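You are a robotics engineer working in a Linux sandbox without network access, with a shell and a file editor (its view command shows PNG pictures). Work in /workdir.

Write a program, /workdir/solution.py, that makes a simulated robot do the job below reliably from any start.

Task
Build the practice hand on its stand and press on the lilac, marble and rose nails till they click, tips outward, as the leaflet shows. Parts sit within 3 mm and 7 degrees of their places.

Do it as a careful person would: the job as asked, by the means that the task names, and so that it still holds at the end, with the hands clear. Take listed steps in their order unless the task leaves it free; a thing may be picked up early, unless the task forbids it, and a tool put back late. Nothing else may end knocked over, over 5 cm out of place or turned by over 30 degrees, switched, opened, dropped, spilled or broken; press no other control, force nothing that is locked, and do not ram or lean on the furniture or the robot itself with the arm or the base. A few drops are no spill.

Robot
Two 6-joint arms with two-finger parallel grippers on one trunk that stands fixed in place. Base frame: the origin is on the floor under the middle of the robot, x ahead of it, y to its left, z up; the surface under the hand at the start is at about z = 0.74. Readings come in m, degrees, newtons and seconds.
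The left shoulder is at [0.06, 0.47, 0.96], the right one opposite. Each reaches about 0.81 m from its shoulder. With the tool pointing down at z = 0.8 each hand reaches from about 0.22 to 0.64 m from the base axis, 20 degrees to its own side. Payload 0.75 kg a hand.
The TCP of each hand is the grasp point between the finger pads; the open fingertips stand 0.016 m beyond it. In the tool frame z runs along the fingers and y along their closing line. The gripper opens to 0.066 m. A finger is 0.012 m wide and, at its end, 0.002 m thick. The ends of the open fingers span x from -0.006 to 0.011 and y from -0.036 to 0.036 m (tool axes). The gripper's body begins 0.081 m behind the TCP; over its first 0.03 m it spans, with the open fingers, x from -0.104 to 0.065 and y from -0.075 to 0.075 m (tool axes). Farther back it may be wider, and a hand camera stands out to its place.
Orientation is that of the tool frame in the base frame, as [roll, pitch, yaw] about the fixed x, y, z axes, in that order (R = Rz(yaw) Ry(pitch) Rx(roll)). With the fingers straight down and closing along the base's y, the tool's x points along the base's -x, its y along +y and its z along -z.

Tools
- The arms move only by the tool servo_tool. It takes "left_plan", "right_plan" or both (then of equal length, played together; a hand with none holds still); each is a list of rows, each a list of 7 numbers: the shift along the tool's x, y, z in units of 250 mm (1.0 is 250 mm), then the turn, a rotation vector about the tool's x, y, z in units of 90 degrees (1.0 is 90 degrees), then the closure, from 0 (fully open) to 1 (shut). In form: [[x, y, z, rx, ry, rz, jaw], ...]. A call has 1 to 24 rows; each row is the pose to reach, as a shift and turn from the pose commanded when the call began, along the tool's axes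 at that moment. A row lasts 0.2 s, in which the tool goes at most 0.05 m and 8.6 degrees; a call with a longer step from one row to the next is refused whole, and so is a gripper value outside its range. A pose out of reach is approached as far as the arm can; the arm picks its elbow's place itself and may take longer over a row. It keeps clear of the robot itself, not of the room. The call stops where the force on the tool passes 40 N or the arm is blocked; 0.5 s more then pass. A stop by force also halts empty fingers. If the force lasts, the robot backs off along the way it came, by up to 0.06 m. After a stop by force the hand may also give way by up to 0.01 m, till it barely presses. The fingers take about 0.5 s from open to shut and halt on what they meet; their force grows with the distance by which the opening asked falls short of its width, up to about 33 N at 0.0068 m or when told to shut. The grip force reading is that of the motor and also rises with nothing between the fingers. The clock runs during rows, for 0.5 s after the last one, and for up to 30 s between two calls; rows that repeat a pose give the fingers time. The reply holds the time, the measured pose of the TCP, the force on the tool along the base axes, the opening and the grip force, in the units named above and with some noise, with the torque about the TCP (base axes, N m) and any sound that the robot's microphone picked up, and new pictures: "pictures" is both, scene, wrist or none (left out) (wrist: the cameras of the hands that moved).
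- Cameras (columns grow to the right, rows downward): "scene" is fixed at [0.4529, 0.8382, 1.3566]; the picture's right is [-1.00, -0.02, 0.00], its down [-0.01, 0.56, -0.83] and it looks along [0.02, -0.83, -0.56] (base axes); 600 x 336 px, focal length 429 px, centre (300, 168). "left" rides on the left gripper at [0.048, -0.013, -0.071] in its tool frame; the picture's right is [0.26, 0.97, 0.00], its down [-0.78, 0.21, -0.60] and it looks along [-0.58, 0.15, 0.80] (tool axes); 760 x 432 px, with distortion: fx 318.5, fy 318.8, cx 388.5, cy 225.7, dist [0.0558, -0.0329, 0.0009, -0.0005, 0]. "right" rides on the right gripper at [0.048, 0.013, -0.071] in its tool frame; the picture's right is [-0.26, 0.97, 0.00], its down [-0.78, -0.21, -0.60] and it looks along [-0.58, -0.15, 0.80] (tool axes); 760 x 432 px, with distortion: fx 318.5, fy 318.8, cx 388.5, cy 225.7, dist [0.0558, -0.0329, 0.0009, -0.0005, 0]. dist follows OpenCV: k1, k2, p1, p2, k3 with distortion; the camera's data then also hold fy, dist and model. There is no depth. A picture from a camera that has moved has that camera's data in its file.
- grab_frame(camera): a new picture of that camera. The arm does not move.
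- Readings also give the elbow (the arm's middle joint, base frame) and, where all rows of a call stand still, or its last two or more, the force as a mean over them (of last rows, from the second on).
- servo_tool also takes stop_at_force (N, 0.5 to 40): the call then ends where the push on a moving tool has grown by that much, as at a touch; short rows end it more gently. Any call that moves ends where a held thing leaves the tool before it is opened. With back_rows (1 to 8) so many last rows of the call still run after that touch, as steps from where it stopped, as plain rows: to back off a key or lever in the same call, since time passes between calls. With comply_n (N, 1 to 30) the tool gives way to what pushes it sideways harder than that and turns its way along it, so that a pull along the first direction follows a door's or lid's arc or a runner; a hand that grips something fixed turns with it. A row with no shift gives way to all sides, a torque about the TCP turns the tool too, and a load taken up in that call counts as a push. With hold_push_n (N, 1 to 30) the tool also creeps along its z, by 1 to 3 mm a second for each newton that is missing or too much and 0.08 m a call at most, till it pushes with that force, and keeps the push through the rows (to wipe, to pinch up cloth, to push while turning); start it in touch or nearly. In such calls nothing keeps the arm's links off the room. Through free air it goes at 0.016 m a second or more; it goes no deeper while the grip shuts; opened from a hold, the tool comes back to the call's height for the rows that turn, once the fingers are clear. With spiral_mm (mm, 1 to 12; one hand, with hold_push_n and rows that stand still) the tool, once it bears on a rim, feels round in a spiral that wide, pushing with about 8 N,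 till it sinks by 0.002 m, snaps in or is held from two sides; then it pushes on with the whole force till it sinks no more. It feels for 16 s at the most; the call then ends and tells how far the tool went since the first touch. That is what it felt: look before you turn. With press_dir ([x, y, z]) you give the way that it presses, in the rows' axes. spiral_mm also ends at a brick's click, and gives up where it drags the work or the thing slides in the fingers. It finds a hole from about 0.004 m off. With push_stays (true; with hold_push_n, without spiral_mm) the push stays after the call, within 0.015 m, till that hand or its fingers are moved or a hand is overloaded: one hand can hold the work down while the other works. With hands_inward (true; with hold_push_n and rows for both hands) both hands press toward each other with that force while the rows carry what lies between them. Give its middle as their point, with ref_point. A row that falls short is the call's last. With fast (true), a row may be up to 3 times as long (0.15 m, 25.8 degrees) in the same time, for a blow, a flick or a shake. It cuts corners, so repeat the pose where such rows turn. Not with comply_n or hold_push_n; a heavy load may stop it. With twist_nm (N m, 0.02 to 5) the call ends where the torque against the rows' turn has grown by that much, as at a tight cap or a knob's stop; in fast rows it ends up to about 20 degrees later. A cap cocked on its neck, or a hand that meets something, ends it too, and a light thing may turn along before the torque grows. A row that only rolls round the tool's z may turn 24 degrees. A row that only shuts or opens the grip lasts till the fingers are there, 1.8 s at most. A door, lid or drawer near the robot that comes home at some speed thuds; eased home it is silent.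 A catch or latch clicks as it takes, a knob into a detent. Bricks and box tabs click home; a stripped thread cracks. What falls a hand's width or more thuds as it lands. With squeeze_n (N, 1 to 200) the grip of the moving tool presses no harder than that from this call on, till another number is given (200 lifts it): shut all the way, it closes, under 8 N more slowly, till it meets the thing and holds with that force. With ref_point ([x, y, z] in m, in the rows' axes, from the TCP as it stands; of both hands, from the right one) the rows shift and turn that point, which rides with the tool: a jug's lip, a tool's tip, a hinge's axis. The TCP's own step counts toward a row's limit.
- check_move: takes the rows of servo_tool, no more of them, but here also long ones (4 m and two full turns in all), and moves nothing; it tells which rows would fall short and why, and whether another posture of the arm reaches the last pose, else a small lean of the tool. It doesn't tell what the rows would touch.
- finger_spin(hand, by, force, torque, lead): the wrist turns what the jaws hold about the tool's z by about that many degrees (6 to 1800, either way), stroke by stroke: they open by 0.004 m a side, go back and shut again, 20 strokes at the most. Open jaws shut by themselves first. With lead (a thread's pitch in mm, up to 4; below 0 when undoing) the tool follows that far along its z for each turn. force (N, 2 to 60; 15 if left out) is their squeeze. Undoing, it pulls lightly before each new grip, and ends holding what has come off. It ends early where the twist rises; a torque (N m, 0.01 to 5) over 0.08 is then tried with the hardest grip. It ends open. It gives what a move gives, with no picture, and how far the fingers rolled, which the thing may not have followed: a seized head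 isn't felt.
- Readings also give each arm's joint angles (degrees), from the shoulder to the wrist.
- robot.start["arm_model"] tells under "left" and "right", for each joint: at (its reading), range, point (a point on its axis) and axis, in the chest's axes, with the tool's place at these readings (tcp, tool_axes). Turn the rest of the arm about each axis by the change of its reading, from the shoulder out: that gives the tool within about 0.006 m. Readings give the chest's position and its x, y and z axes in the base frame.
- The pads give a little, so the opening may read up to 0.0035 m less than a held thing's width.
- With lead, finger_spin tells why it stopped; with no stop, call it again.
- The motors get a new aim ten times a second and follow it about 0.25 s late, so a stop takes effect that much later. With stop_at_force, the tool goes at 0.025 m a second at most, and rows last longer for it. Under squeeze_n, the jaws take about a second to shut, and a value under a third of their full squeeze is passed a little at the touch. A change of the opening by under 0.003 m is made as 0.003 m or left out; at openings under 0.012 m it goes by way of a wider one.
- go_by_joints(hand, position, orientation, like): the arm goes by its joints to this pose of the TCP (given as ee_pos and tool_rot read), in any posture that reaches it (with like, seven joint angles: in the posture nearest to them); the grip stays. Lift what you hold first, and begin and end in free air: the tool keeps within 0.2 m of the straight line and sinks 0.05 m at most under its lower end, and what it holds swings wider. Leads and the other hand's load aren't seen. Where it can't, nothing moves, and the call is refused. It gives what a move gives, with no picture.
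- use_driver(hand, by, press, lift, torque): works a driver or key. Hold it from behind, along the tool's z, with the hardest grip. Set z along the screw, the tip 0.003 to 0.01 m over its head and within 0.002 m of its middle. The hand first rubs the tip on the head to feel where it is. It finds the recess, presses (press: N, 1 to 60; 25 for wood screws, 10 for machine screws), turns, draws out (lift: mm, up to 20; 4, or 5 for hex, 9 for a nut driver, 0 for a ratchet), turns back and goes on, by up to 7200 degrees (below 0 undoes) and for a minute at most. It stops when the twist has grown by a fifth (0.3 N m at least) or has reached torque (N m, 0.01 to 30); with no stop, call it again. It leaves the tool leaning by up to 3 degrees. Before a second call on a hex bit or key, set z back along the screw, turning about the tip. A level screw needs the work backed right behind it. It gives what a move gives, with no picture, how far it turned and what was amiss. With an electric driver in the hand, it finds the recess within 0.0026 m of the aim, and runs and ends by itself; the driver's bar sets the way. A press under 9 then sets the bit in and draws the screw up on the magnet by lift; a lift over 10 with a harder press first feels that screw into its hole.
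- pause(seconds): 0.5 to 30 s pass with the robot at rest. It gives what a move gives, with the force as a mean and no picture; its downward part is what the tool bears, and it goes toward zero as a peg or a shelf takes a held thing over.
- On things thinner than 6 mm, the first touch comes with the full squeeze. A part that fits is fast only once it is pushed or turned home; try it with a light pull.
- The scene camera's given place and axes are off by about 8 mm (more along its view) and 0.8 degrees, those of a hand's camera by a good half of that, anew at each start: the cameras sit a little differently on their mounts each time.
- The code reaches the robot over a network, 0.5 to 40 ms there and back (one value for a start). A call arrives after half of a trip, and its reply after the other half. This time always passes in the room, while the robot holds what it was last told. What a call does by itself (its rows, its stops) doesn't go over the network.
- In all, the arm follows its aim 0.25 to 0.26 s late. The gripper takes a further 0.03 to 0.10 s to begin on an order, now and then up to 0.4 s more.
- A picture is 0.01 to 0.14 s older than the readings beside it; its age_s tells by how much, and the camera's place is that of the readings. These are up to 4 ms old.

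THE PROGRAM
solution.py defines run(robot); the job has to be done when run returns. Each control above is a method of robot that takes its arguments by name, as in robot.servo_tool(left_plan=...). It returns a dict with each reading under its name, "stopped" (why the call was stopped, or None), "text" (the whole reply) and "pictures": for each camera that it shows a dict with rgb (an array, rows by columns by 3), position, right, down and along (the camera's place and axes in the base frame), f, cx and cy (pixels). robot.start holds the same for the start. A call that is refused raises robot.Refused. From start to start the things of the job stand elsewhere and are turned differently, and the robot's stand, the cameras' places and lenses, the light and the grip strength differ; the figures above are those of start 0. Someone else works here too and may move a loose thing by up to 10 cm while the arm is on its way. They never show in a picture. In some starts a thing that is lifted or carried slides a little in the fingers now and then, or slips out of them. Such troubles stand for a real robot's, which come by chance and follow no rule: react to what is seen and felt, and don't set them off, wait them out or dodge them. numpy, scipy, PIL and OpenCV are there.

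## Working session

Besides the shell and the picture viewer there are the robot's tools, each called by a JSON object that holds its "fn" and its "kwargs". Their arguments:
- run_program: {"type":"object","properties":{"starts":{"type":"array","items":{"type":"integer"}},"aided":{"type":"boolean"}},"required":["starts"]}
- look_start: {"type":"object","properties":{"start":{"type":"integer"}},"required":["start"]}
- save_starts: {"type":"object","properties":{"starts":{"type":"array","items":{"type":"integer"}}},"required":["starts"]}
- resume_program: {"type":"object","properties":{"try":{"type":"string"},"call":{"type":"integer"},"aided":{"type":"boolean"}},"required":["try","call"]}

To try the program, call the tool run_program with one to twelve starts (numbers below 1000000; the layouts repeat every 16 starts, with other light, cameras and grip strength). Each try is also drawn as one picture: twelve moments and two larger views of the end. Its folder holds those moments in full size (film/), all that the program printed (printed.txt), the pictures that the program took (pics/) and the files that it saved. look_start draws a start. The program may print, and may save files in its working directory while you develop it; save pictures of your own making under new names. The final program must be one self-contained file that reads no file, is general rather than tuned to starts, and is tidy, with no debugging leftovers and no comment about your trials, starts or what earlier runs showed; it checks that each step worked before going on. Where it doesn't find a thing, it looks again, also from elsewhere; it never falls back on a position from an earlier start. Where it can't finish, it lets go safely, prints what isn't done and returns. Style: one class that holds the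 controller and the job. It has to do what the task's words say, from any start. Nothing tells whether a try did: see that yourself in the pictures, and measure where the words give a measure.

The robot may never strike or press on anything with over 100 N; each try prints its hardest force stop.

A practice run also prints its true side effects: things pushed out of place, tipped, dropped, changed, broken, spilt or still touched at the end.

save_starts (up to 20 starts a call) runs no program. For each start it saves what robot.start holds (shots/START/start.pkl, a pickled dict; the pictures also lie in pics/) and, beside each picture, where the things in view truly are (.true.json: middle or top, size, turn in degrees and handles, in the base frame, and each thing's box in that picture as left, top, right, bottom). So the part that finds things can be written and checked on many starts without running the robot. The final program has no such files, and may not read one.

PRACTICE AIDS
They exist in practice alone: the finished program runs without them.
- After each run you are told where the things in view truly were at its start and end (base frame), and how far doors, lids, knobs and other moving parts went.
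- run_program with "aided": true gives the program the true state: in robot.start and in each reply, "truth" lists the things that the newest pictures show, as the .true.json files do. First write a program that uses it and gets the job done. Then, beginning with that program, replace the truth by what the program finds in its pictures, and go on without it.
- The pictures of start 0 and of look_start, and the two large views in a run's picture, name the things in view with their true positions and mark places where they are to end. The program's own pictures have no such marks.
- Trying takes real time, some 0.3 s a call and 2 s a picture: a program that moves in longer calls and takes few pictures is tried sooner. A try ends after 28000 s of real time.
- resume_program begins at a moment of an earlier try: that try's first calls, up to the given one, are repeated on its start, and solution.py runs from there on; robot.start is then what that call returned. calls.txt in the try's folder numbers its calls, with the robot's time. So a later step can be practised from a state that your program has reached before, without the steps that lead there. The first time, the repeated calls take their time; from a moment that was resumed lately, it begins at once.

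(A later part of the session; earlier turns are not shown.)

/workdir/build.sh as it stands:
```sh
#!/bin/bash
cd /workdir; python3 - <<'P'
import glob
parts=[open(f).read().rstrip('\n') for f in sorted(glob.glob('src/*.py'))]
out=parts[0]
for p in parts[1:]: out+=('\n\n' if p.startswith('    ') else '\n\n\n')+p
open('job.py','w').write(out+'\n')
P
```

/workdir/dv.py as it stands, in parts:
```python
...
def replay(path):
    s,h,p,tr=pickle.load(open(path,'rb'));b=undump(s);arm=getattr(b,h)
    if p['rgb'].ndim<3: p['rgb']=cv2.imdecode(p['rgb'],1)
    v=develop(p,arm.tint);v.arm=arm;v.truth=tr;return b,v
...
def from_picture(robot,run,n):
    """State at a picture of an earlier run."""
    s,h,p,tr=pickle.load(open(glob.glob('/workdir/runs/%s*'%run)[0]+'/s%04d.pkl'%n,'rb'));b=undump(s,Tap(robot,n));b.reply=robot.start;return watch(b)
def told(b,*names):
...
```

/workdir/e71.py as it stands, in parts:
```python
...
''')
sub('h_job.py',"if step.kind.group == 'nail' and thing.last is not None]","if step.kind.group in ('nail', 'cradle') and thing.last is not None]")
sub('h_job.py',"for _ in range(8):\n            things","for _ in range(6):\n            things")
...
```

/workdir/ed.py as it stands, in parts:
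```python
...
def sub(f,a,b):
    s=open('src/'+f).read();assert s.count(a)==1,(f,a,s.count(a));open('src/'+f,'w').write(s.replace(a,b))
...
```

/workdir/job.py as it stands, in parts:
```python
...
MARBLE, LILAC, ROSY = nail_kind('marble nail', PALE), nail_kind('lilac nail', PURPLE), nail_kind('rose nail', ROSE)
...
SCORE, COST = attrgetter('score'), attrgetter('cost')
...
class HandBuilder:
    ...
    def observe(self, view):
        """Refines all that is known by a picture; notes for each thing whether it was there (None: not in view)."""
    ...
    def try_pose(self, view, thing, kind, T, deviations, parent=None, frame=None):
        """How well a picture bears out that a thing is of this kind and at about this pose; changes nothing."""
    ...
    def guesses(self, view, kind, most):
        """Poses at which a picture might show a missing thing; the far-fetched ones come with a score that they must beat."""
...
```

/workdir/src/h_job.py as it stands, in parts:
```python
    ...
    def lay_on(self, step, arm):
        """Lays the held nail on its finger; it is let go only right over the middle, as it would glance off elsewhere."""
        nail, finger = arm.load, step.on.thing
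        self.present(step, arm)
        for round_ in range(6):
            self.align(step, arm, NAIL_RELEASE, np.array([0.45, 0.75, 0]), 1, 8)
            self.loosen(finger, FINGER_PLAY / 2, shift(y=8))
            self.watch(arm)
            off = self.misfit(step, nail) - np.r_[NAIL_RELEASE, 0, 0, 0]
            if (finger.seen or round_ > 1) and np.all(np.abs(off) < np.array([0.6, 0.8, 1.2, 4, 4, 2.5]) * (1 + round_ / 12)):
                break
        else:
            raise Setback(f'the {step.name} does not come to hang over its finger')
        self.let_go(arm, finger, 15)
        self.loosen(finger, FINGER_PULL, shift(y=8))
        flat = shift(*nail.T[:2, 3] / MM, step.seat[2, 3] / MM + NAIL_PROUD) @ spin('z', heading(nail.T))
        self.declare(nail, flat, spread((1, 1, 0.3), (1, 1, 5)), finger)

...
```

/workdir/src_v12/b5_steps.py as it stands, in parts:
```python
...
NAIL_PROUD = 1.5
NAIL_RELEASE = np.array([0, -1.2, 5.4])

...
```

View /workdir/v/a.png

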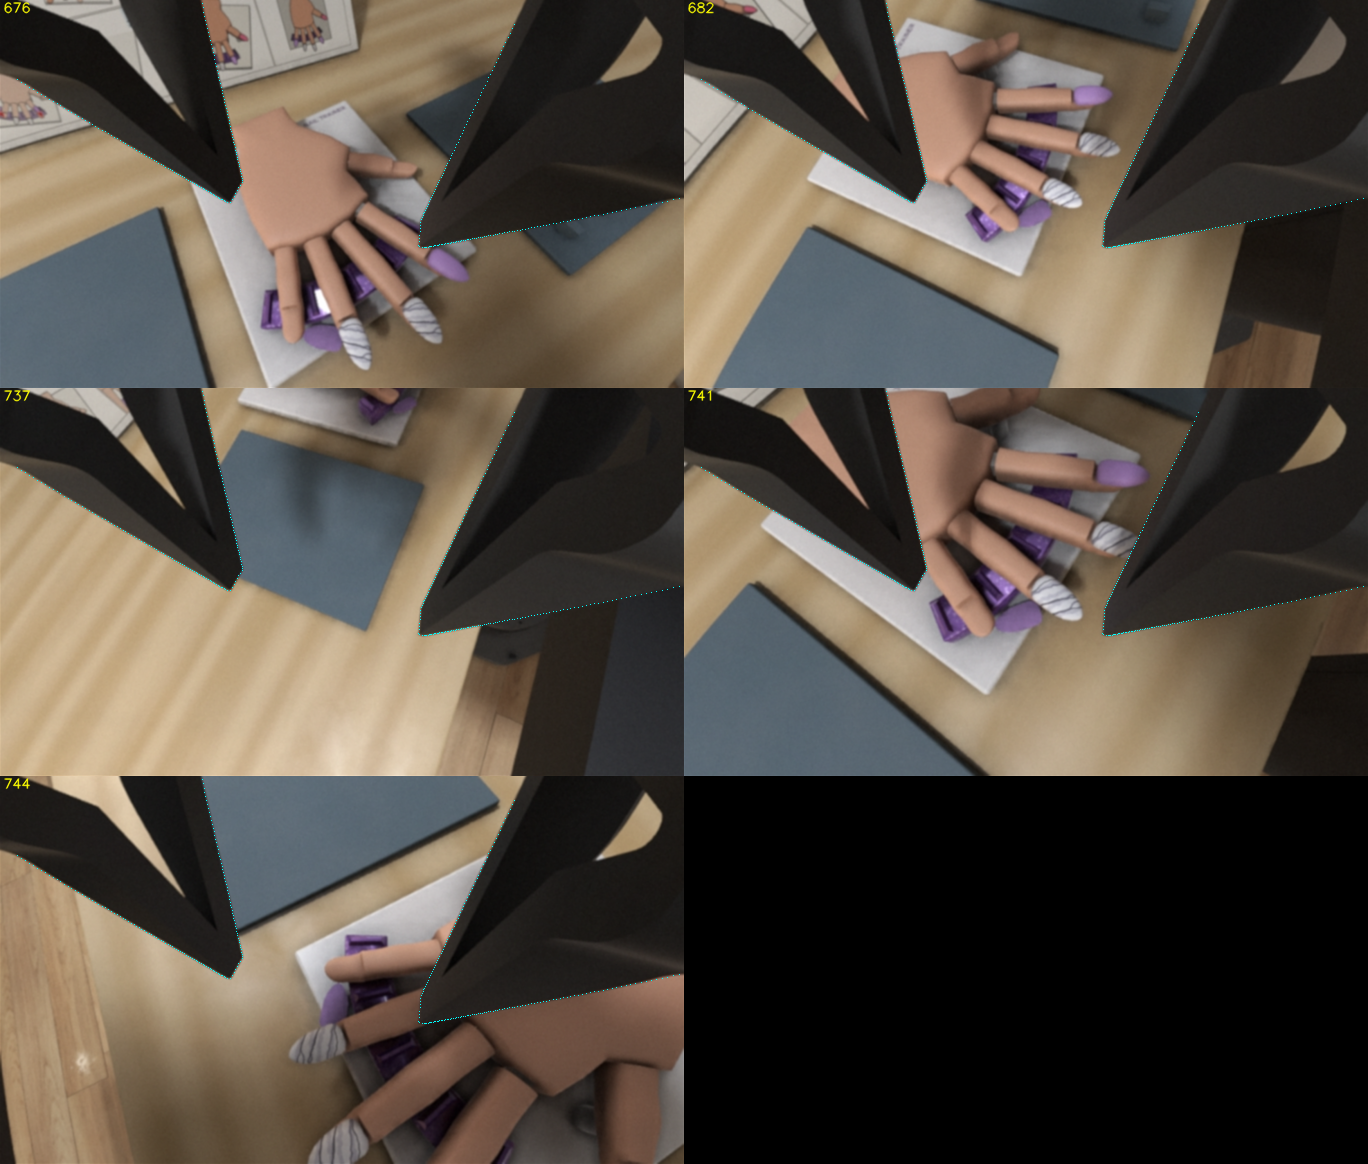

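```bash
cd /workdir && python3 - <<'P'
from ed import *
sub('b5_steps.py','[0, -1.2, 5.4]','[0, -1.2, 5.9]')
sub('h_job.py','[0.6, 0.8, 1.2, 4, 4, 2.5]','[0.6, 0.8, 1.1, 4, 4, 2.5]')
P
./build.sh; cat > an8.py <<'P'
from dv import *
run=glob.glob('runs/088_start138')[0]
for n in (680,682,685,687,689,691,693,727,729,733,735,752,754,756,758):
    b,v=replay(run+'/s%04d.pkl'%n);b.observe(v)
    sp=next(t for t in b.things if t.kind is LILAC and t.T is None);o=''
    for T,least in b.guesses(v,LILAC,6):
        best=max((b.try_pose(v,sp,LILAC,T@x,LILAC.doubt) for x in [np.eye(4)]+LILAC.variants),key=SCORE)
        if best.score>0.35: o+=' %s %.2f/%.2f;'%(best.middle*1e3,best.score,best.shown)
    print(n,o)
P
python3 an8.py
```

```text
680  [360.3 117.9 777.6] 0.41/0.67; [352. 116. 763.] 0.64/0.71;
682  [358.2 120.  779.3] 0.40/0.69; [353.3 118.  756. ] 0.71/0.86;
685  [352.7 115.8 762.4] 0.67/0.70;
687 
689 
691 
693 
727  [352.7 124.4 781.8] 0.42/0.62; [350.5 119.3 763.5] 0.74/0.75;
729  [374.7 138.1 782.9] 0.49/0.80; [351.5 116.5 757.2] 0.60/0.61;
733 
735  [389.9 145.4 760.4] 0.66/0.47;
752  [352.5 118.3 755.7] 0.70/0.80; [352.5 118.2 755.6] 0.66/0.82;
754  [351.8 115.9 761.8] 0.69/0.63; [351.7 115.8 761.7] 0.71/0.66;
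756  [351.  115.7 759.4] 0.62/0.70; [351.5 116.3 763.8] 0.71/0.68;
758  [352.3 118.5 758.2] 0.68/0.89; [352.1 118.5 759.7] 0.68/0.86;
```

```bash
cd /workdir; ls; wc -l src/*.py job.py; cat build.sh; cat devrun.py; cat ed.py; ls runs | tail -20
```

```text
__pycache__
an1.py
an2.py
an3.py
an4.py
an5.py
an6.py
an7.py
an8.py
bodyB.pkl
build.sh
bundle.py
cal.py
core.py
dev.py
devrun.py
dv.py
ed.py
fing.pkl
fit2.py
fitdev.py
job.py
lg.py
m_jaw.pkl
nail.pkl
old.tgz
ortho.py
palm.pkl
pics
runs
shade.pkl
shade2.pkl
sheet.py
shots
show.py
solution.py
solution_fallback.py
src
src_v10
src_v11
src_v12
src_v6
start0
up.py
v
zoom.py
    75 src/a_base.py
   130 src/b1_shapes.py
   283 src/b2_pictures.py
    43 src/b3_kinds.py
    91 src/b4_grips.py
    44 src/b5_steps.py
    47 src/c_head.py
   254 src/d_arm.py
   309 src/e_see.py
   269 src/f_plan.py
   264 src/g_handle.py
   419 src/h_job.py
     2 src/z_run.py
  2249 job.py
  4479 total
#!/bin/bash
cd /workdir; python3 - <<'P'
import glob
parts=[open(f).read().rstrip('\n') for f in sorted(glob.glob('src/*.py'))]
out=parts[0]
for p in parts[1:]: out+=('\n\n' if p.startswith('    ') else '\n\n\n')+p
open('job.py','w').write(out+'\n')
P
import sys; sys.path.insert(0,'/workdir')
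from dv import *
def run(robot):
    watch(HandBuilder(Tap(robot))).run()
import os;os.chdir('/workdir')
def sub(f,a,b):
    s=open('src/'+f).read();assert s.count(a)==1,(f,a,s.count(a));open('src/'+f,'w').write(s.replace(a,b))
def between(f,a,z,b):
    s=open('src/'+f).read();assert s.count(a)==1,(f,a,s.count(a));i=s.index(a);j=s.index(z,i+1) if z else len(s);open('src/'+f,'w').write(s[:i]+b+s[j:])
083_start125
083_start126
083_start127
083_start128
083_start129
083_start130
083_start131
084_start119
088_start119
088_start132
088_start133
088_start134
088_start135
088_start136
088_start137
088_start138
088_start139
088_start140
088_start141
088_start146
```

```bash
cd /workdir; cat src/h_job.py
```

```text
    # ------------------------------------------------------------ the job

    def work(self):
        return list(self.steps.values())[1:]

    def survey(self):
        """Looks over the table from several sides with each hand, which also calibrates the arms."""
        views = []
        for arm in self.arms:
            self.calibrate_camera(self.view_of(arm, self.robot.start['pictures'][arm.name]))
        self.park(self.left)
        for tour, arm in enumerate((self.right, self.left, self.right)):
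            if tour == 2 and len(self.known()) >= len(self.things) - 1:
                break
            for x, y, distance, yaw, pitch in SURVEY:
                self.set_jaws(arm, 66 if yaw else 20)
                turn = spin('z', yaw * arm.side) @ spin('y', -pitch) @ DOWN
                self.travel(arm, self.aim_camera(arm, turn, (x, y * arm.side, TABLE), distance))
                views.append(self.snap(arm))
                self.calibrate_camera(views[-1])
                self.observe(views[-1])
                self.discover(views[-1])
            self.park(arm)
        for thing in self.known()[::-1]:
            if thing is not self.stand:
                self.rest(thing)
        self.fixtures += [(POST, self.where(thing)) for thing in self.known() if self.on_post(thing)]
        self.map_table(views)

    def find(self, kind):
        """The loose things of a kind; looks for a lost one where it was last, and if none is known all over the table."""
        def found():
            return [thing for thing in self.known() if thing.kind is kind and not any(step.thing is thing and step.done for step in self.work())]

        places = list(product((0.33, 0.46, 0.58), (0.04, -0.12, -0.26, -0.4, 0.2, 0.36)))
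        for last in [apply(T, kind.body.centre) for T in self.lost_at(kind)]:
            places.sort(key=lambda place: norm(place - last[:2]))
            for distance, yaw in (0.26, 0), (0.22, 80), (0.22, -60):
                if self.lost_at(kind):
                    self.inspect(last, distance, yaw)
        for thing in self.things:
            if not found() and kind.group == thing.kind.group == 'finger' and thing.parent is None and 0 <= self.trust_in(thing) < 1:
                self.identify(thing)
        for yaw, place in product((10, 80), places):
            if not found():
                self.inspect(place, 0.26, yaw)
        if not found():
            raise LookupError(f'no {kind.name} is to be seen')
        return found()

    def place_stand(self):
        """Pulls the stand nearer, by its key or a bare peg, if the work on it would be hard to reach."""
        self.find(STAND)
        move, T = self.best_stand_shift(), self.where(self.stand)
        if not move.any():
            return
        grips = STAND.grips + ([] if self.steps['cradle bar'].done else PEG_GRIPS)
        costs = sum(self.strains(self.stand, grips, at) for at in (T, pose(move) @ T)) + [grip.cost for grip in grips]
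        plan = self.cheapest(costs + [[20 * bool(arm.load)] for arm in self.arms], grips)
        if np.isinf(plan.cost):
            return
        if plan.arm.load:
            self.set_aside(plan.arm)
            return self.place_stand()
        self.grasp(self.stand, plan)
        self.move(plan.arm, pose(move * (1 + 0.005 / norm(move))) @ self.tool(plan.arm), 5)
        self.let_go(plan.arm)
        self.declare(self.stand, pose([*self.stand.T[:2, 3], TABLE]) @ spin('z', heading(self.stand.T)), FLAT / 2)
        self.review(plan.arm)

    def misfit(self, step, thing):
        """A part's shift (mm) and turn (degrees) from its seat."""
        return to_twist(inv(self.seat_of(step)) @ self.where(thing)) / spread(1, 1)

    def engaged(self, step, thing):
        """Whether a finger has its peg in its socket, or a nail lies on its finger."""
        off = self.misfit(step, thing)
        if step.kind.group == 'nail':
            return norm(off[:2]) < 8 and off[2] < 3
        return step.kind.group == 'finger' and -step.fit.depth + 2 < off[1] < 5 and norm(off[[0, 2]]) < 5 and norm(off[3:]) < 15

    def choose(self, step):
        """The loose part to use for a step, once it is clear what it is and how it lies, and the plan for taking it."""
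        for _ in range(6):
            things = self.find(step.kind)
            engaged = [thing for thing in things if self.engaged(step, thing)]
            strays = [thing for thing in things if step.kind.group in ('nail', 'cradle') and thing.last is not None]
            if strays:
                self.examine(strays[0])
                continue
            thing, plan = min(((thing, self.plan(step, thing)) for thing in engaged or things), key=lambda option: option[1].cost)
            if step.kind.group != 'finger' or engaged or thing.trust == 1:
                return thing, plan
            self.identify(thing)
        raise Setback(f'the {step.kind.name} cannot be made out')

    def fetch(self, step):
        """Takes the part for a step in a grip that can fit it, by way of a free spot if need be."""
        for _ in range(4):
            thing, plan = self.choose(step)
            if np.isinf(plan.cost):
                self.lose(thing)
                raise Setback(f'the {thing.kind.name} cannot be gripped as it lies')
            low = self.lies_flat(thing)
            self.grasp(thing, plan)
            if low:
                self.draw_out(plan.arm)
            if plan.then:
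                self.pass_over(thing, plan)
                return plan.then.arm
            if plan.put is None:
                return plan.arm
            self.put_down(plan.arm, plan.put)
        raise Setback(f'the {step.kind.name} does not come to lie as it should')

    def station(self, step, arm, offset):
        """The tool pose that has the held part this far (mm) from its seat."""
        return self.seat_of(step) @ shift(*offset) @ inv(arm.load.T)

    def align(self, step, arm, offset, across, along, tries):
        """Brings the engaging point of the held part to a station, to so many millimetres across and along its way."""
        return self.settle(arm, self.station(step, arm, offset), apply(arm.load.T, np.array(step.fit.point) * MM),
                           np.where(step.fit.out, along, across), self.seat_of(step)[:3, :3], tries)

    def work_in_sight(self):
        return any(thing.seen for thing in (self.stand, *self.family(self.stand)))

    def watch(self, arm, play=0.0):
        """Looks at the held part and the stand, which may have slid by so many millimetres."""
        self.loosen(self.stand, spread((play, play, 0), (0, 0, play / 2)))
        self.look(arm)
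        if not self.work_in_sight():
            raise Setback('the stand is not where it was')
        if arm.load.seen is False and arm.load.shown > 0.27:
            raise Setback(f'the {arm.load.kind.name} is not in the jaws as it was')

    def present(self, step, arm):
        """Carries the held part to the last station before its seat."""
        self.rise(arm, 15)
        self.look(arm)
        if np.isinf(self.strain(arm, self.station(step, arm, step.fit.way[1]), arm.width, self.obstacles(arm.load))):
            self.set_aside(arm, step)
            raise Setback(f'the {step.kind.name} cannot be fitted as it lies in the jaws')
        for finger in self.family(self.stand):
            if finger.kind.group == 'finger':
                self.loosen(finger, FINGER_PLAY, shift(y=8))
        seen = False
        for go, offset, play in zip((self.travel, self.move), step.fit.way, (1, 0)):
            go(arm, self.station(step, arm, offset))
            self.watch(arm, play)
            seen = seen or step.on.thing.seen
        if step.kind.group == 'nail' and not seen:
            raise Setback(f'the {step.on.name} is not where it was')

    def gap(self, step, thing):
        """How far (mm) a part still has to go along its way."""
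        off = self.misfit(step, thing)
        return (off[:3] + np.cross(off[3:] * DEG, step.fit.point)) @ step.fit.out

    def enter(self, step, arm):
        """Feels the held part into the mouth of its seat."""
        out, depth = step.fit.out, step.fit.depth
        for a, b in ((0, 0), (0, 0), (0, 1), (1, 0)) if step.failures % 2 == 0 else ((0, 0), (0, 0), (0, -1), (-1, 0)):
            aside = 1.1 * np.array([a, b * abs(out[2]), b * abs(out[1])])
            aside[2] += self.align(step, arm, out * (depth + 2) + aside, 0.5, 1, 10) * (1 - out[2])
            self.move(arm, self.station(step, arm, out * (depth - 2.5) + aside), 3)
            self.align(step, arm, out * (depth - 2.5) + aside, 0.6, 2, 3)
            self.move(arm, self.station(step, arm, out * (depth - 8)), 3)
            self.watch(arm, 2.5)
            if self.gap(step, arm.load) < depth - 4.2:
                return
            self.move(arm, self.station(step, arm, out * (depth + 2)), 3)
            self.watch(arm, 0.5)
        self.move(arm, self.station(step, arm, step.fit.way[1]))
        raise Setback(f'the {step.name} did not go in')

    def slide_in(self, step, arm):
        """Slides the held cradle bar, palm or finger into its seat."""
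        if not self.engaged(step, arm.load):
            self.present(step, arm)
            self.enter(step, arm)
        for _ in range(3):
            self.move(arm, self.station(step, arm, -step.fit.out), 3)
            if step.kind is CRADLE:
                self.bear_down(arm, self.station(step, arm, (0, 0, 0)), 10)
                self.relax(arm)
            self.watch(arm, 1.5)
            if self.gap(step, arm.load) < 1:
                break
        self.let_go(arm, step.on.thing)
        self.loosen(step.thing, spread(1, 2))

    def lay_on(self, step, arm):
        """Lays the held nail on its finger; it is let go only right over the middle, as it would glance off elsewhere."""
        nail, finger = arm.load, step.on.thing
        self.present(step, arm)
        for round_ in range(6):
            self.align(step, arm, NAIL_RELEASE, np.array([0.45, 0.75, 0]), 1, 8)
            self.loosen(finger, FINGER_PLAY / 2, shift(y=8))
            self.watch(arm)
            off = self.misfit(step, nail) - np.r_[NAIL_RELEASE, 0, 0, 0]
            if (finger.seen or round_ > 1) and np.all(np.abs(off) < np.array([0.6, 0.8, 1.1, 4, 4, 2.5]) * (1 + round_ / 12)):
                break
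        else:
            raise Setback(f'the {step.name} does not come to hang over its finger')
        self.let_go(arm, finger, 15)
        self.loosen(finger, FINGER_PULL, shift(y=8))
        flat = shift(*nail.T[:2, 3] / MM, step.seat[2, 3] / MM + NAIL_PROUD) @ spin('z', heading(nail.T))
        self.declare(nail, flat, spread((1, 1, 0.3), (1, 1, 5)), finger)

    def look_on_finger(self, step):
        """Looks whether a nail that has gone missing lies on the finger that it was meant for."""
        finger, play = step.on.thing, spread((2, 3, 1), (3, 3, 10))
        for yaw in 20, -50:
            nail = next((thing for thing in self.things if thing.kind is step.kind and thing.T is None), None)
            if nail is None:
                return
            self.loosen(finger, FINGER_PULL, shift(y=8))
            view = self.inspect(self.seat_of(step)[:3, 3], 0.2, yaw)
            if view and nail.T is None and finger.T is not None:
                poses = [step.seat @ shift(z=NAIL_PROUD) @ spin('z', turn) for turn in range(0, 360, 30)]
                best = max((self.try_pose(view, nail, nail.kind, T, play, finger) for T in poses), key=SCORE)
                if best.score > 0.6:
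                    self.declare(nail, best.fitted, play / 2, finger)
                    self.observe(view)
                    step.thing, nail.last = nail, None

    def hold_palm(self, arm, palm, hold):
        """Holds the palm down, as a push on a fingertip would lever it off its key."""
        self.set_jaws(arm, 66)
        self.travel(arm, above(self.where(palm) @ hold, 30))
        self.look(arm)
        self.set_jaws(arm, 0)
        goal = self.where(palm) @ hold
        self.move(arm, above(goal, 3), 5)
        self.settle(arm, above(goal, 1), TIP[:3, 3], (2, 2, 1.5), tries=4)
        self.bear_down(arm, goal, 26)

    def press_on(self, step):
        """Presses on the laid nail with shut jaws till it clicks."""
        nail, plan = step.thing, self.plan_press(step.thing)
        if np.isinf(plan.cost):
            raise Setback(f'the {step.name} cannot be pressed as the stand is placed')
        arm, helper = plan.arm, self.other(plan.arm)
        self.used[arm.name, id(plan.press)] += 1
        if norm(to_twist(inv(self.tool(arm)) @ plan.tool) / spread(30, 8)) > 1:
            self.park(helper)
            self.travel(arm, above(plan.tool, 18))
            self.look(arm)
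        self.hold_palm(helper, nail.parent.parent, plan.hold.T)
        self.set_jaws(arm, 0)
        self.move(arm, above(self.pressing_pose(nail, plan.tool), 6))
        self.loosen(self.stand, spread((0.7, 0.7, 0), (0, 0, 0.3)))
        self.look(arm)
        if abs(self.misfit(step, nail)[5]) > 6:
            raise Setback(f'the {step.name} lies askew')
        goal = self.pressing_pose(nail, plan.tool)
        self.settle(arm, above(goal, 1), lowest_corner(goal), (0.7, 0.9, 1), self.where(nail)[:3, :3])
        self.move(arm, above(goal, -2), 3)
        self.bear_down(arm, goal, 37, lambda: self.clicks)
        if self.clicks:
            step.done, nail.T = True, nail.T @ shift(z=-NAIL_PROUD)
        for hand in arm, helper:
            self.rise(hand, 25)
            self.set_jaws(hand, 66)
        self.park(helper)
        if not self.clicks:
            if step.failures % 2:
                nail.last = self.where(nail)
                self.undo(step)
            raise Setback(f'the {step.name} did not click')

    def sits(self, step, tolerance=2.5):
        """Whether a part was seen in its seat, as far as the last look showed it."""
        off = self.misfit(step, step.thing)
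        middle = off[:3] + np.cross(off[3:] * DEG, step.kind.body.centre / MM)
        return step.thing.seen is not False and norm(middle) < tolerance and norm(off[3:]) < 5

    def install(self, step):
        """Fits a part and makes sure that it sits; a nail that already lies in its place is only pressed on."""
        self.clicks = 0
        if step.kind.group == 'nail' and step.failures:
            self.look_on_finger(step)
        if not (step.thing and step.thing.parent is step.on.thing and step.thing.seen and self.sits(step)):
            self.undo(step)
            if not any(later.done for later in self.work()[1:]) and not any(arm.load and arm.load.kind is PALM for arm in self.arms):
                self.place_stand()
            arm = next((arm for arm in self.arms if arm.load), None) or self.fetch(step)
            step.thing = arm.load
            if step.kind.group == 'nail':
                self.lay_on(step, arm)
            else:
                self.slide_in(step, arm)
            self.loosen(self.stand, spread((1, 1, 0), (0, 0, 0.5)))
            self.look_at_seat(arm, step)
            if not self.sits(step):
                self.review(arm)
                if not self.sits(step):
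                    raise Setback(f'the {step.name} does not sit in its place')
        if step.kind.group == 'nail':
            self.press_on(step)
        step.done = True
        self.trust_seat(step)

    def trust_seat(self, step):
        """Takes in that a part in its seat has little play."""
        A, noise = np.zeros((6, len(self.doubt))), np.diag(step.fit.play ** 2)
        A[:, step.thing.slots] = np.eye(6)
        self.correct(A, inv(noise), solve(noise, to_twist(inv(step.thing.T) @ step.seat)), 0)

    def undo(self, step):
        """Takes a part as loose again."""
        thing, step.thing, step.done = step.thing, None, False
        if thing and thing.parent is step.on.thing:
            self.hand_over(thing, None)
            if thing.seen is False:
                self.lose(thing)

    def review(self, arm=None, yaw=45):
        """Looks at the stand and all that is on it from farther away."""
        if self.stand.T is not None:
            self.loosen(self.stand, FLAT / 3)
            for thing in self.family(self.stand):
                self.loosen(thing, spread(0.7, 1))
            self.inspect(apply(self.where(self.stand), (0, -0.03, 0)), 0.24, yaw, arm)
            if self.stand.seen is False and self.stand.shown > 0.6 or not self.work_in_sight():
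                self.lose(self.stand)
        self.find(STAND)

    def audit(self, arm=None, yaw=45):
        """Reviews the work; a fitted part that three looks from different sides miss has left its seat."""
        missed = [step for step in self.work() if step.done]
        for turn in (0, -50, 45):
            if missed or not turn:
                self.review(arm, yaw + turn)
                missed = [step for step in missed if not step.thing.seen and (turn or step.thing.seen is False and step.thing.shown > 0.4)]
        for step in missed[::-1]:
            if not (step.kind.group == 'nail' and any(step.on is other for other in missed)):
                self.undo(step)

    def recover(self, step):
        """Gets both hands clear after a setback; keeps a part in the jaws only for a second try."""
        if step.on and step.kind.group == 'nail' and self.clicks:
            step.done = True
        for arm in sorted(self.arms, key=lambda arm: apply(self.tool(arm), TIP[:3, 3])[0]):
            self.relax(arm)
            if arm.load is self.stand:
                self.let_go(arm)
            elif arm.load and self.engaged(step, arm.load):
                self.let_go(arm)
            elif apply(self.tool(arm), TIP[:3, 3])[2] < TABLE + 0.075:
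                self.rise(arm, 30)
        for arm in self.arms:
            if arm.load and (arm.load.seen is False or step.failures % 3 == 0):
                self.park(self.other(arm))
                self.set_aside(arm, step)
        self.audit()

    def next_step(self):
        return next((step for step in self.work() if not step.done), None)

    def attempt(self, step, action):
        """Tries something till it works or another step has become due, up to a limit."""
        due, troubled = self.next_step(), False
        self.used.clear()
        while step.failures < 12 and self.reply['t'] < PATIENCE:
            try:
                if troubled:
                    self.recover(step)
                if self.next_step() is due:
                    action()
                return
            except Setback as trouble:
                print(f'{step.name}: {trouble}')
                step.failures += 1
                troubled = True
        raise LookupError(f'the {step.name} could not be put in place')

    def check(self, tolerance):
        """Looks the finished hand over with each camera; a finger that has crept out by so many millimetres is fitted again."""
        fingers = [step for step in self.work() if step.kind.group == 'finger']
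        for step in fingers:
            self.loosen(step.thing, spread((0.3, 2.5, 0.3), 0.5))
        for arm in self.arms:
            self.audit(arm, 20)
        for step in fingers:
            if step.done and step.on.done and not self.sits(step, tolerance):
                self.undo(step)

    def build(self):
        for tolerance in 2.4, 2.8, 3.2:
            while step := self.next_step():
                self.attempt(step, lambda: self.install(step))
            self.attempt(self.steps['stand'], lambda: self.check(tolerance))
            if not self.next_step():
                break

    def withdraw(self, arm):
        """Lays down what a hand still holds and takes it clear of the work."""
        for _ in range(3):
            try:
                self.relax(arm)
                if arm.load:
                    self.set_aside(arm)
                return self.park(arm)
            except Setback as trouble:
                print(trouble)

    def run(self):
        try:
            self.attempt(self.steps['stand'], self.survey)
            self.build()
        except LookupError as trouble:
            print(trouble)
        finally:
            for arm in self.arms:
                self.withdraw(arm)
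        missing = [step.name for step in self.work() if not step.done]
        print('Not done: ' + ', '.join(missing) if missing else 'The hand is built and all five nails have clicked.')
```

```bash
cd /workdir; cat src/e_see.py
```

```text
    # ------------------------------------------------------------ knowing where things are
    # One Kalman filter holds the errors of both arms and cameras and the pose of each thing in its parent's frame.

    def forget_play(self, arm, kept):
        """The local part of an arm's error changes as the arm moves."""
        slots = arm.slots[15:21]
        arm.errors[15:21] *= kept
        self.doubt[slots] *= kept
        self.doubt[:, slots] *= kept
        self.doubt[slots, slots] += (1 - kept ** 2) * WOBBLE ** 2

    def trace(self, item):
        """Pose of an arm's tool or of a thing, and how the filter's state twists it."""
        A = np.zeros((6, len(self.doubt)))
        if item is None:
            return np.eye(4), A
        if item is self.left or item is self.right:
            A[:, item.slots] = self.error_basis(*self.chain(item, item.q))
            return self.tool(item), A
        if item.T is None:
            raise Setback(f'the {item.kind.name} is lost from sight')
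        T, A = self.trace(item.parent)
        A = adjoint(inv(item.T)) @ A
        A[:, item.slots] += np.eye(6)
        return T @ item.T, A

    def where(self, thing):
        return self.trace(thing)[0]

    def middle(self, thing):
        return apply(self.where(thing), thing.kind.body.centre)

    def trace_camera(self, arm):
        T, A = self.trace(arm)
        mount = arm.mount @ from_twist(arm.errors[21:])
        A = adjoint(inv(mount)) @ A
        A[:, arm.slots[21:]] += np.eye(6)
        return T @ mount, A

    def correct(self, A, H, pull, noise):
        """Takes in evidence (information H, pull) about the twists A @ state, which also have their own noise."""
        gain = self.doubt @ A.T @ inv(np.eye(len(H)) + H @ (A @ self.doubt @ A.T + noise))
        step = gain @ pull
        self.doubt -= gain @ H @ A @ self.doubt
        self.doubt = (self.doubt + self.doubt.T) / 2
        for arm in self.arms:
            arm.errors += step[arm.slots]
        for thing in self.known():
            thing.T = thing.T @ from_twist(step[thing.slots])

    def family(self, parent):
        """All things that move with a thing or an arm, or with None all those on the table."""
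        children = [thing for thing in self.things if thing.T is not None and thing.parent is parent]
        return [member for child in children for member in (child, *self.family(child))]

    def known(self):
        return self.family(None) + self.family(self.left) + self.family(self.right)

    def lose(self, thing):
        thing.last = self.where(thing)
        thing.T = thing.parent = None

    def lost_at(self, kind):
        """The poses at which the lost things of a kind were last."""
        return [thing.last for thing in self.things if thing.kind is kind and thing.T is None and thing.last is not None]

    def loosen(self, thing, deviations, frame=None):
        """Allows for the thing having been moved, about its middle or about a frame given in its own."""
        about = adjoint(pose(thing.kind.body.centre) if frame is None else frame)
        self.doubt[np.ix_(thing.slots, thing.slots)] += about * deviations ** 2 @ about.T

    def declare(self, thing, T, deviations, parent=None, frame=None):
        """Starts afresh on where a thing is."""
        thing.T, thing.parent = T, parent
        self.doubt[thing.slots] = self.doubt[:, thing.slots] = 0
        self.loosen(thing, deviations, frame)

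    def hand_over(self, thing, parent):
        """From now on the thing moves with this parent."""
        (T, A), (base, B) = self.trace(thing), self.trace(parent)
        thing.T, thing.parent = inv(base) @ T, parent
        change = np.eye(len(self.doubt))
        change[thing.slots] = A - adjoint(inv(thing.T)) @ B
        self.doubt = change @ self.doubt @ change.T

    def rest(self, thing):
        """If a thing seems to lie flat on the table, a board, the stand or a post, takes that as exact."""
        T, A = self.trace(thing)
        A = (np.kron(np.eye(2), T[:3, :3]) @ A)[2:5]
        noise = np.diag([0.25 * MM, 0.5 * DEG, 0.5 * DEG]) ** 2
        doubt = A @ self.doubt @ A.T + noise
        tilt = np.cross(T[:3, 2], (0, 0, 1))[:2]
        heights = list(thing.kind.lies)
        if self.stand.T is not None and self.room(pose((*self.middle(thing)[:2], TABLE))[None, :3, 3], [(STAND.body, self.stand.T)]) < 10:
            heights.append(heights[1] + 10)
        gaps = [np.r_[TABLE + height * MM - T[2, 3], tilt] for height in heights]
        odds = np.array([gap @ solve(doubt, gap) for gap in gaps])
        if T[2, 2] > 0.9 and odds.min() < 25 and np.sum(odds < max(odds.min() + 6, odds.min() ** 2 / 3)) == 1:
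            self.correct(A, inv(noise), solve(noise, gaps[odds.argmin()]), 0)

    # ------------------------------------------------------------ seeing

    def snap(self, arm):
        reply = self.send(arm, [arm.aim], pictures='wrist')
        return self.view_of(arm, reply['pictures'].get(arm.name) or self.robot.grab_frame(camera=arm.name)['pictures'][arm.name])

    def view_of(self, arm, picture):
        arm.tint = arm.tint or camera_tint(picture['rgb'])
        view = develop(picture, arm.tint)
        view.arm, view.q, view.width = arm, arm.q, arm.width
        return view

    def jaws_in(self, camera, shapes, arms):
        return [(shapes[side], inv(camera) @ self.tool(arm) @ shift(y=side * arm.width / 2))
                for arm in arms for side in (1, -1)]

    def scene(self, camera, things):
        """The jaws and these things in a camera's frame."""
        return self.jaws_in(camera, JAW_COVERS, self.arms) + [(thing.kind.body, inv(camera) @ self.where(thing)) for thing in things]

    def calibrate_camera(self, view):
        """Finds how the camera sits on its hand from the outline of the jaws."""
        arm = view.arm
        camera, camera_A = self.trace_camera(arm)
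        tool, tool_A = self.trace(arm)
        jaws = self.jaws_in(camera, JAWS, [arm])
        A = np.vstack([adjoint(inv(T)) @ (adjoint(inv(camera) @ tool) @ tool_A - camera_A) for _, T in jaws])
        noise = np.diag(np.tile(spread(0.05, 0.05), 2) ** 2)
        fit = align(view, jaws, [], A @ self.doubt @ A.T + noise)
        if fit.hits.min() > 0.5:
            self.correct(A, fit.H, fit.pull, noise)

    def match(self, view, things, widely=False):
        """Fits things to a picture, from where they are believed to be."""
        camera, camera_A = self.trace_camera(view.arm)
        traced = [self.trace(thing) for thing in things]
        bodies = [(thing.kind.body, inv(camera) @ T) for thing, (T, _) in zip(things, traced)]
        A = np.vstack([own - adjoint(inv(T)) @ camera_A for (_, own), (_, T) in zip(traced, bodies)])
        noise = np.diag(np.tile(MODEL_SPREAD, len(things)) ** 2)
        others = [thing for thing in self.known() if not any(thing is one for one in things)]
        fit = align(view, bodies, self.scene(camera, others), A @ self.doubt @ A.T + noise, widely)
        fit.evidence, fit.widely = (A, fit.H, fit.pull, noise), widely
        return fit

    def observe(self, view):
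        """Refines all that is known by a picture; notes for each thing whether it was there (None: not in view)."""
        camera = self.trace_camera(view.arm)[0]
        scene = self.scene(camera, self.known())
        in_view = []
        for thing, (body, T) in zip(self.known(), scene[4:]):
            thing.seen = None
            if len(outline(view, body, T, scene).J) >= 15:
                in_view.append(thing)
        things = in_view
        while things:
            fit = self.match(view, things)
            if fit.score < 0.7:
                wide = self.match(view, things, True)
                fit = wide if wide.score > fit.score + 0.05 else fit
            for thing, hit, rim in zip(things, fit.hits, fit.rims):
                thing.hit, thing.shown, thing.seen = hit, rim.shown, bool(hit > 0.4)
                thing.trust = max(thing.trust, hit * (rim.shown > 0.8))
            if all(thing.seen for thing in things):
                self.correct(*fit.evidence)
                break
            things = [thing for thing in things if thing.seen]
        for thing in in_view:
            if thing.hit < 0.55 and thing.shown > 0.25 and not any(arm.load is thing for arm in self.arms):
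                self.follow_nudge(view, thing)
        for thing in in_view:
            if thing.T is not None and thing.parent is None and thing is not self.stand and not self.family(thing):
                if not thing.seen and thing.shown > 0.6 or self.is_double(thing):
                    self.lose(thing)

    def follow_nudge(self, view, thing):
        """Tries whether a thing that fits its picture badly has been pushed a little."""
        before = self.doubt.copy()
        self.loosen(thing, spread((2.5, 2.5, 0.3), (0.3, 0.3, 3)))
        fit = self.match(view, [thing], True)
        if fit.hits[0] > max(thing.hit + 0.12, 0.55):
            self.correct(*fit.evidence)
            thing.hit, thing.seen = fit.hits[0], True
        else:
            self.doubt = before

    def is_double(self, thing):
        """Whether a thing is believed to lie where a like thing, which fits better, is."""
        middles = apply(self.where(thing), thing.kind.body.middles)
        return any(other is not thing and other.kind.group == thing.kind.group and other.seen and other.hit >= thing.hit
                   and distance_to(other.kind.body, apply(inv(self.where(other)), middles)) < -MM for other in self.known())

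    def look(self, arm):
        view = self.snap(arm)
        if arm.load:
            self.follow_load(view)
        self.observe(view)
        self.discover(view)
        return view

    def try_pose(self, view, thing, kind, T, deviations, parent=None, frame=None):
        """How well a picture bears out that a thing is of this kind and at about this pose; changes nothing."""
        kept = thing.kind, thing.T, thing.parent, self.doubt.copy()
        thing.kind = kind
        self.declare(thing, T, deviations, parent, frame)
        fit = max((self.match(view, [thing, *self.family(thing)], widely) for widely in {False, kind is STAND}), key=SCORE)
        rim = fit.rims[0]
        score = np.mean([hit for hit, own in zip(fit.hits, fit.rims) if len(own.J) > 15]) if len(rim.J) > 15 else 0
        if kind is STAND and score and len(fit.rims) == 1:
            marks = rim.tone == GREY
            found = nearest_edge(*find_edges(view, rim, 4), np.zeros(len(marks)), 2.0)[1][marks]
            score = min(score, 0.2 + found.sum() / max(len(found), 20))
        middle = apply(self.where(thing) @ from_twist(fit.twists[0]), kind.body.centre)
        thing.kind, thing.T, thing.parent, self.doubt = kept
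        return Bag(score=score, shown=rim.shown, T=T, fitted=T @ from_twist(fit.twists[0]), kind=kind, middle=middle,
                   view=view, widely=fit.widely)

    def try_variants(self, view, thing, kind):
        """Tries a loose thing as one of this kind, as it is believed to lie and in the poses that look much alike."""
        T = thing.T @ pose(thing.kind.body.centre - kind.body.centre)
        return [self.try_pose(view, thing, kind, T @ variant, kind.doubt / 2) for variant in (np.eye(4), *kind.variants)]

    def try_instead(self, view, thing, hit, poses, play, frame=None):
        """Takes the best of some other poses for a thing if a picture clearly prefers it."""
        best = max((self.try_pose(view, thing, thing.kind, T, play, thing.parent, frame) for T in poses), key=SCORE)
        if best.score > max(hit + 0.08, 0.58):
            self.declare(thing, best.fitted, play / 2, thing.parent, frame)
            thing.hit, thing.seen = best.score, True

    def follow_load(self, view):
        """Allows for a held thing having slid or swung between the pads."""
        thing = view.arm.load
        pads, play = inv(thing.T) @ TIP, spread((3, 0.4, 3), (1, 6, 1))
        self.loosen(thing, play / (6 if thing.kind.group == 'nail' else 3), pads)
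        hit = self.match(view, [thing]).hits[0]
        if hit < max(thing.hit - 0.06, 0.45):
            slides = [shift(x=x) @ TIP @ spin('y', swing) @ inv(TIP) for x, swing in product((0, 7, -7), (0, 15, -15))]
            self.try_instead(view, thing, hit, [slide @ thing.T for slide in slides], play, pads)

    def look_at_seat(self, arm, step):
        """Looks at a part that has been let go on its seat, where a nail may have swung round."""
        view, thing = self.look(arm), step.thing
        if step.kind.group == 'nail' and thing.seen is not None and thing.hit < 0.62:
            turns = [thing.T @ spin('z', yaw) for yaw in range(-80, 81, 20)]
            self.try_instead(view, thing, thing.hit, turns, spread((3, 3, 1), (3, 3, 8)))

    def guesses(self, view, kind, most):
        """Poses at which a picture might show a missing thing; the far-fetched ones come with a score that they must beat."""
        camera = self.trace_camera(view.arm)[0]
        scene = self.scene(camera, [thing for thing in self.known() if thing is not self.stand])
        found = [(T, 0.6) for T in self.lost_at(kind)]
        for glaring in {False, kind is PALM and view.glare.mean() > 0.01}:
            found += [(T, 0.55 * glaring) for T in candidates(view, camera, scene, kind, most, self.leaflet, glaring)]
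        return found

    def discover(self, view):
        """Looks in a picture for things that have not been found; like things compete for each place."""
        for group in GROUPS:
            members = [thing for thing in self.things if thing.kind.group == group]
            spare = next((thing for thing in members if thing.T is None), None)
            if spare is None or self.leaflet is None and spare is not self.stand:
                continue
            trials, eye = [], self.trace_camera(view.arm)[0][:3, 3]
            for kind in kinds_like(spare.kind):
                for T, least in self.guesses(view, kind, len(members) + 1):
                    variants = [np.eye(4)] + (kind.variants if group != 'finger' else [])
                    *others, best = sorted((self.try_pose(view, spare, kind, T @ variant, kind.doubt) for variant in variants), key=SCORE)
                    if best.score > (others[-1].score + 0.1 if kind is STAND else least):
                        trials.append(best)
            taken = [self.middle(thing) for thing in self.known() if thing.kind.group == group]
            for trial in sorted(trials, key=SCORE, reverse=True):
                sight = (trial.middle - eye) / norm(trial.middle - eye)
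                if trial.score > 0.5 and all(norm(np.cross(sight, other - trial.middle)) > 0.014 for other in taken):
                    taken.append(trial.middle)
                    if trial.shown > (0.9 if len(members) > 1 else 0.4):
                        self.adopt(trial)

    def trust_in(self, thing):
        """How sure it is that a thing is what it is taken for: 1 once identified, else how well it has fitted a picture."""
        return -1 if thing.T is None else thing.trust

    def adopt(self, trial):
        """Gives a place to a lost thing of the kind seen there, or to one that has fitted its own place worse."""
        loose = [thing for thing in self.things if thing.kind is trial.kind and thing.parent is None]
        thing = min(loose, key=self.trust_in, default=None)
        if thing and self.trust_in(thing) < trial.score - 0.06:
            self.declare(thing, trial.T, thing.kind.doubt)
            self.correct(*self.match(trial.view, [thing, *self.family(thing)], trial.widely).evidence)
            thing.seen, thing.hit, thing.trust, thing.shown = True, trial.score, trial.score, trial.shown
            if thing is self.stand and self.leaflet is None:
                self.leaflet = thing.T[:2, 3] + (0.12, 0.03)

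    def map_table(self, views):
        """Finds the table's front edge and the boards on it."""
        grid = 0.003
        xs, ys = np.arange(0.14, 0.66, grid), np.arange(-0.42, 0.48, grid)
        floor = np.stack(np.broadcast_arrays(xs[:, None], ys, TABLE + 0.002), -1)
        votes = 0
        for view in views:
            mount = view.arm.mount @ from_twist(view.arm.errors[21:])
            camera = self.true_chain(view.arm, view.q)[0] @ mount
            jaws = [(JAW_COVERS[side], inv(mount) @ shift(y=side * view.width / 2)) for side in (1, -1)]
            votes = votes + floor_votes(view, camera, jaws + [(body, inv(camera) @ T) for body, T in self.obstacles()], floor)
        ends = votes[0].sum(1) * (xs < 0.42)
        self.table_edge = xs[ends >= 0.6 * ends.max()].max()
        patches = cv2.morphologyEx(np.uint8((votes[1] > 0) & (xs[:, None] > self.table_edge)), cv2.MORPH_OPEN, np.ones((3, 3)))
        for contour in cv2.findContours(patches, cv2.RETR_EXTERNAL, cv2.CHAIN_APPROX_SIMPLE)[0]:
            corners = (cv2.boxPoints(cv2.minAreaRect(contour))[:, ::-1] * grid + (xs[0], ys[0])) / MM
            if cv2.contourArea(contour) * grid ** 2 > 0.005:
                self.fixtures.append((shape((prism(corners, TABLE / MM, TABLE / MM + 6), BOARD)), np.eye(4)))
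```

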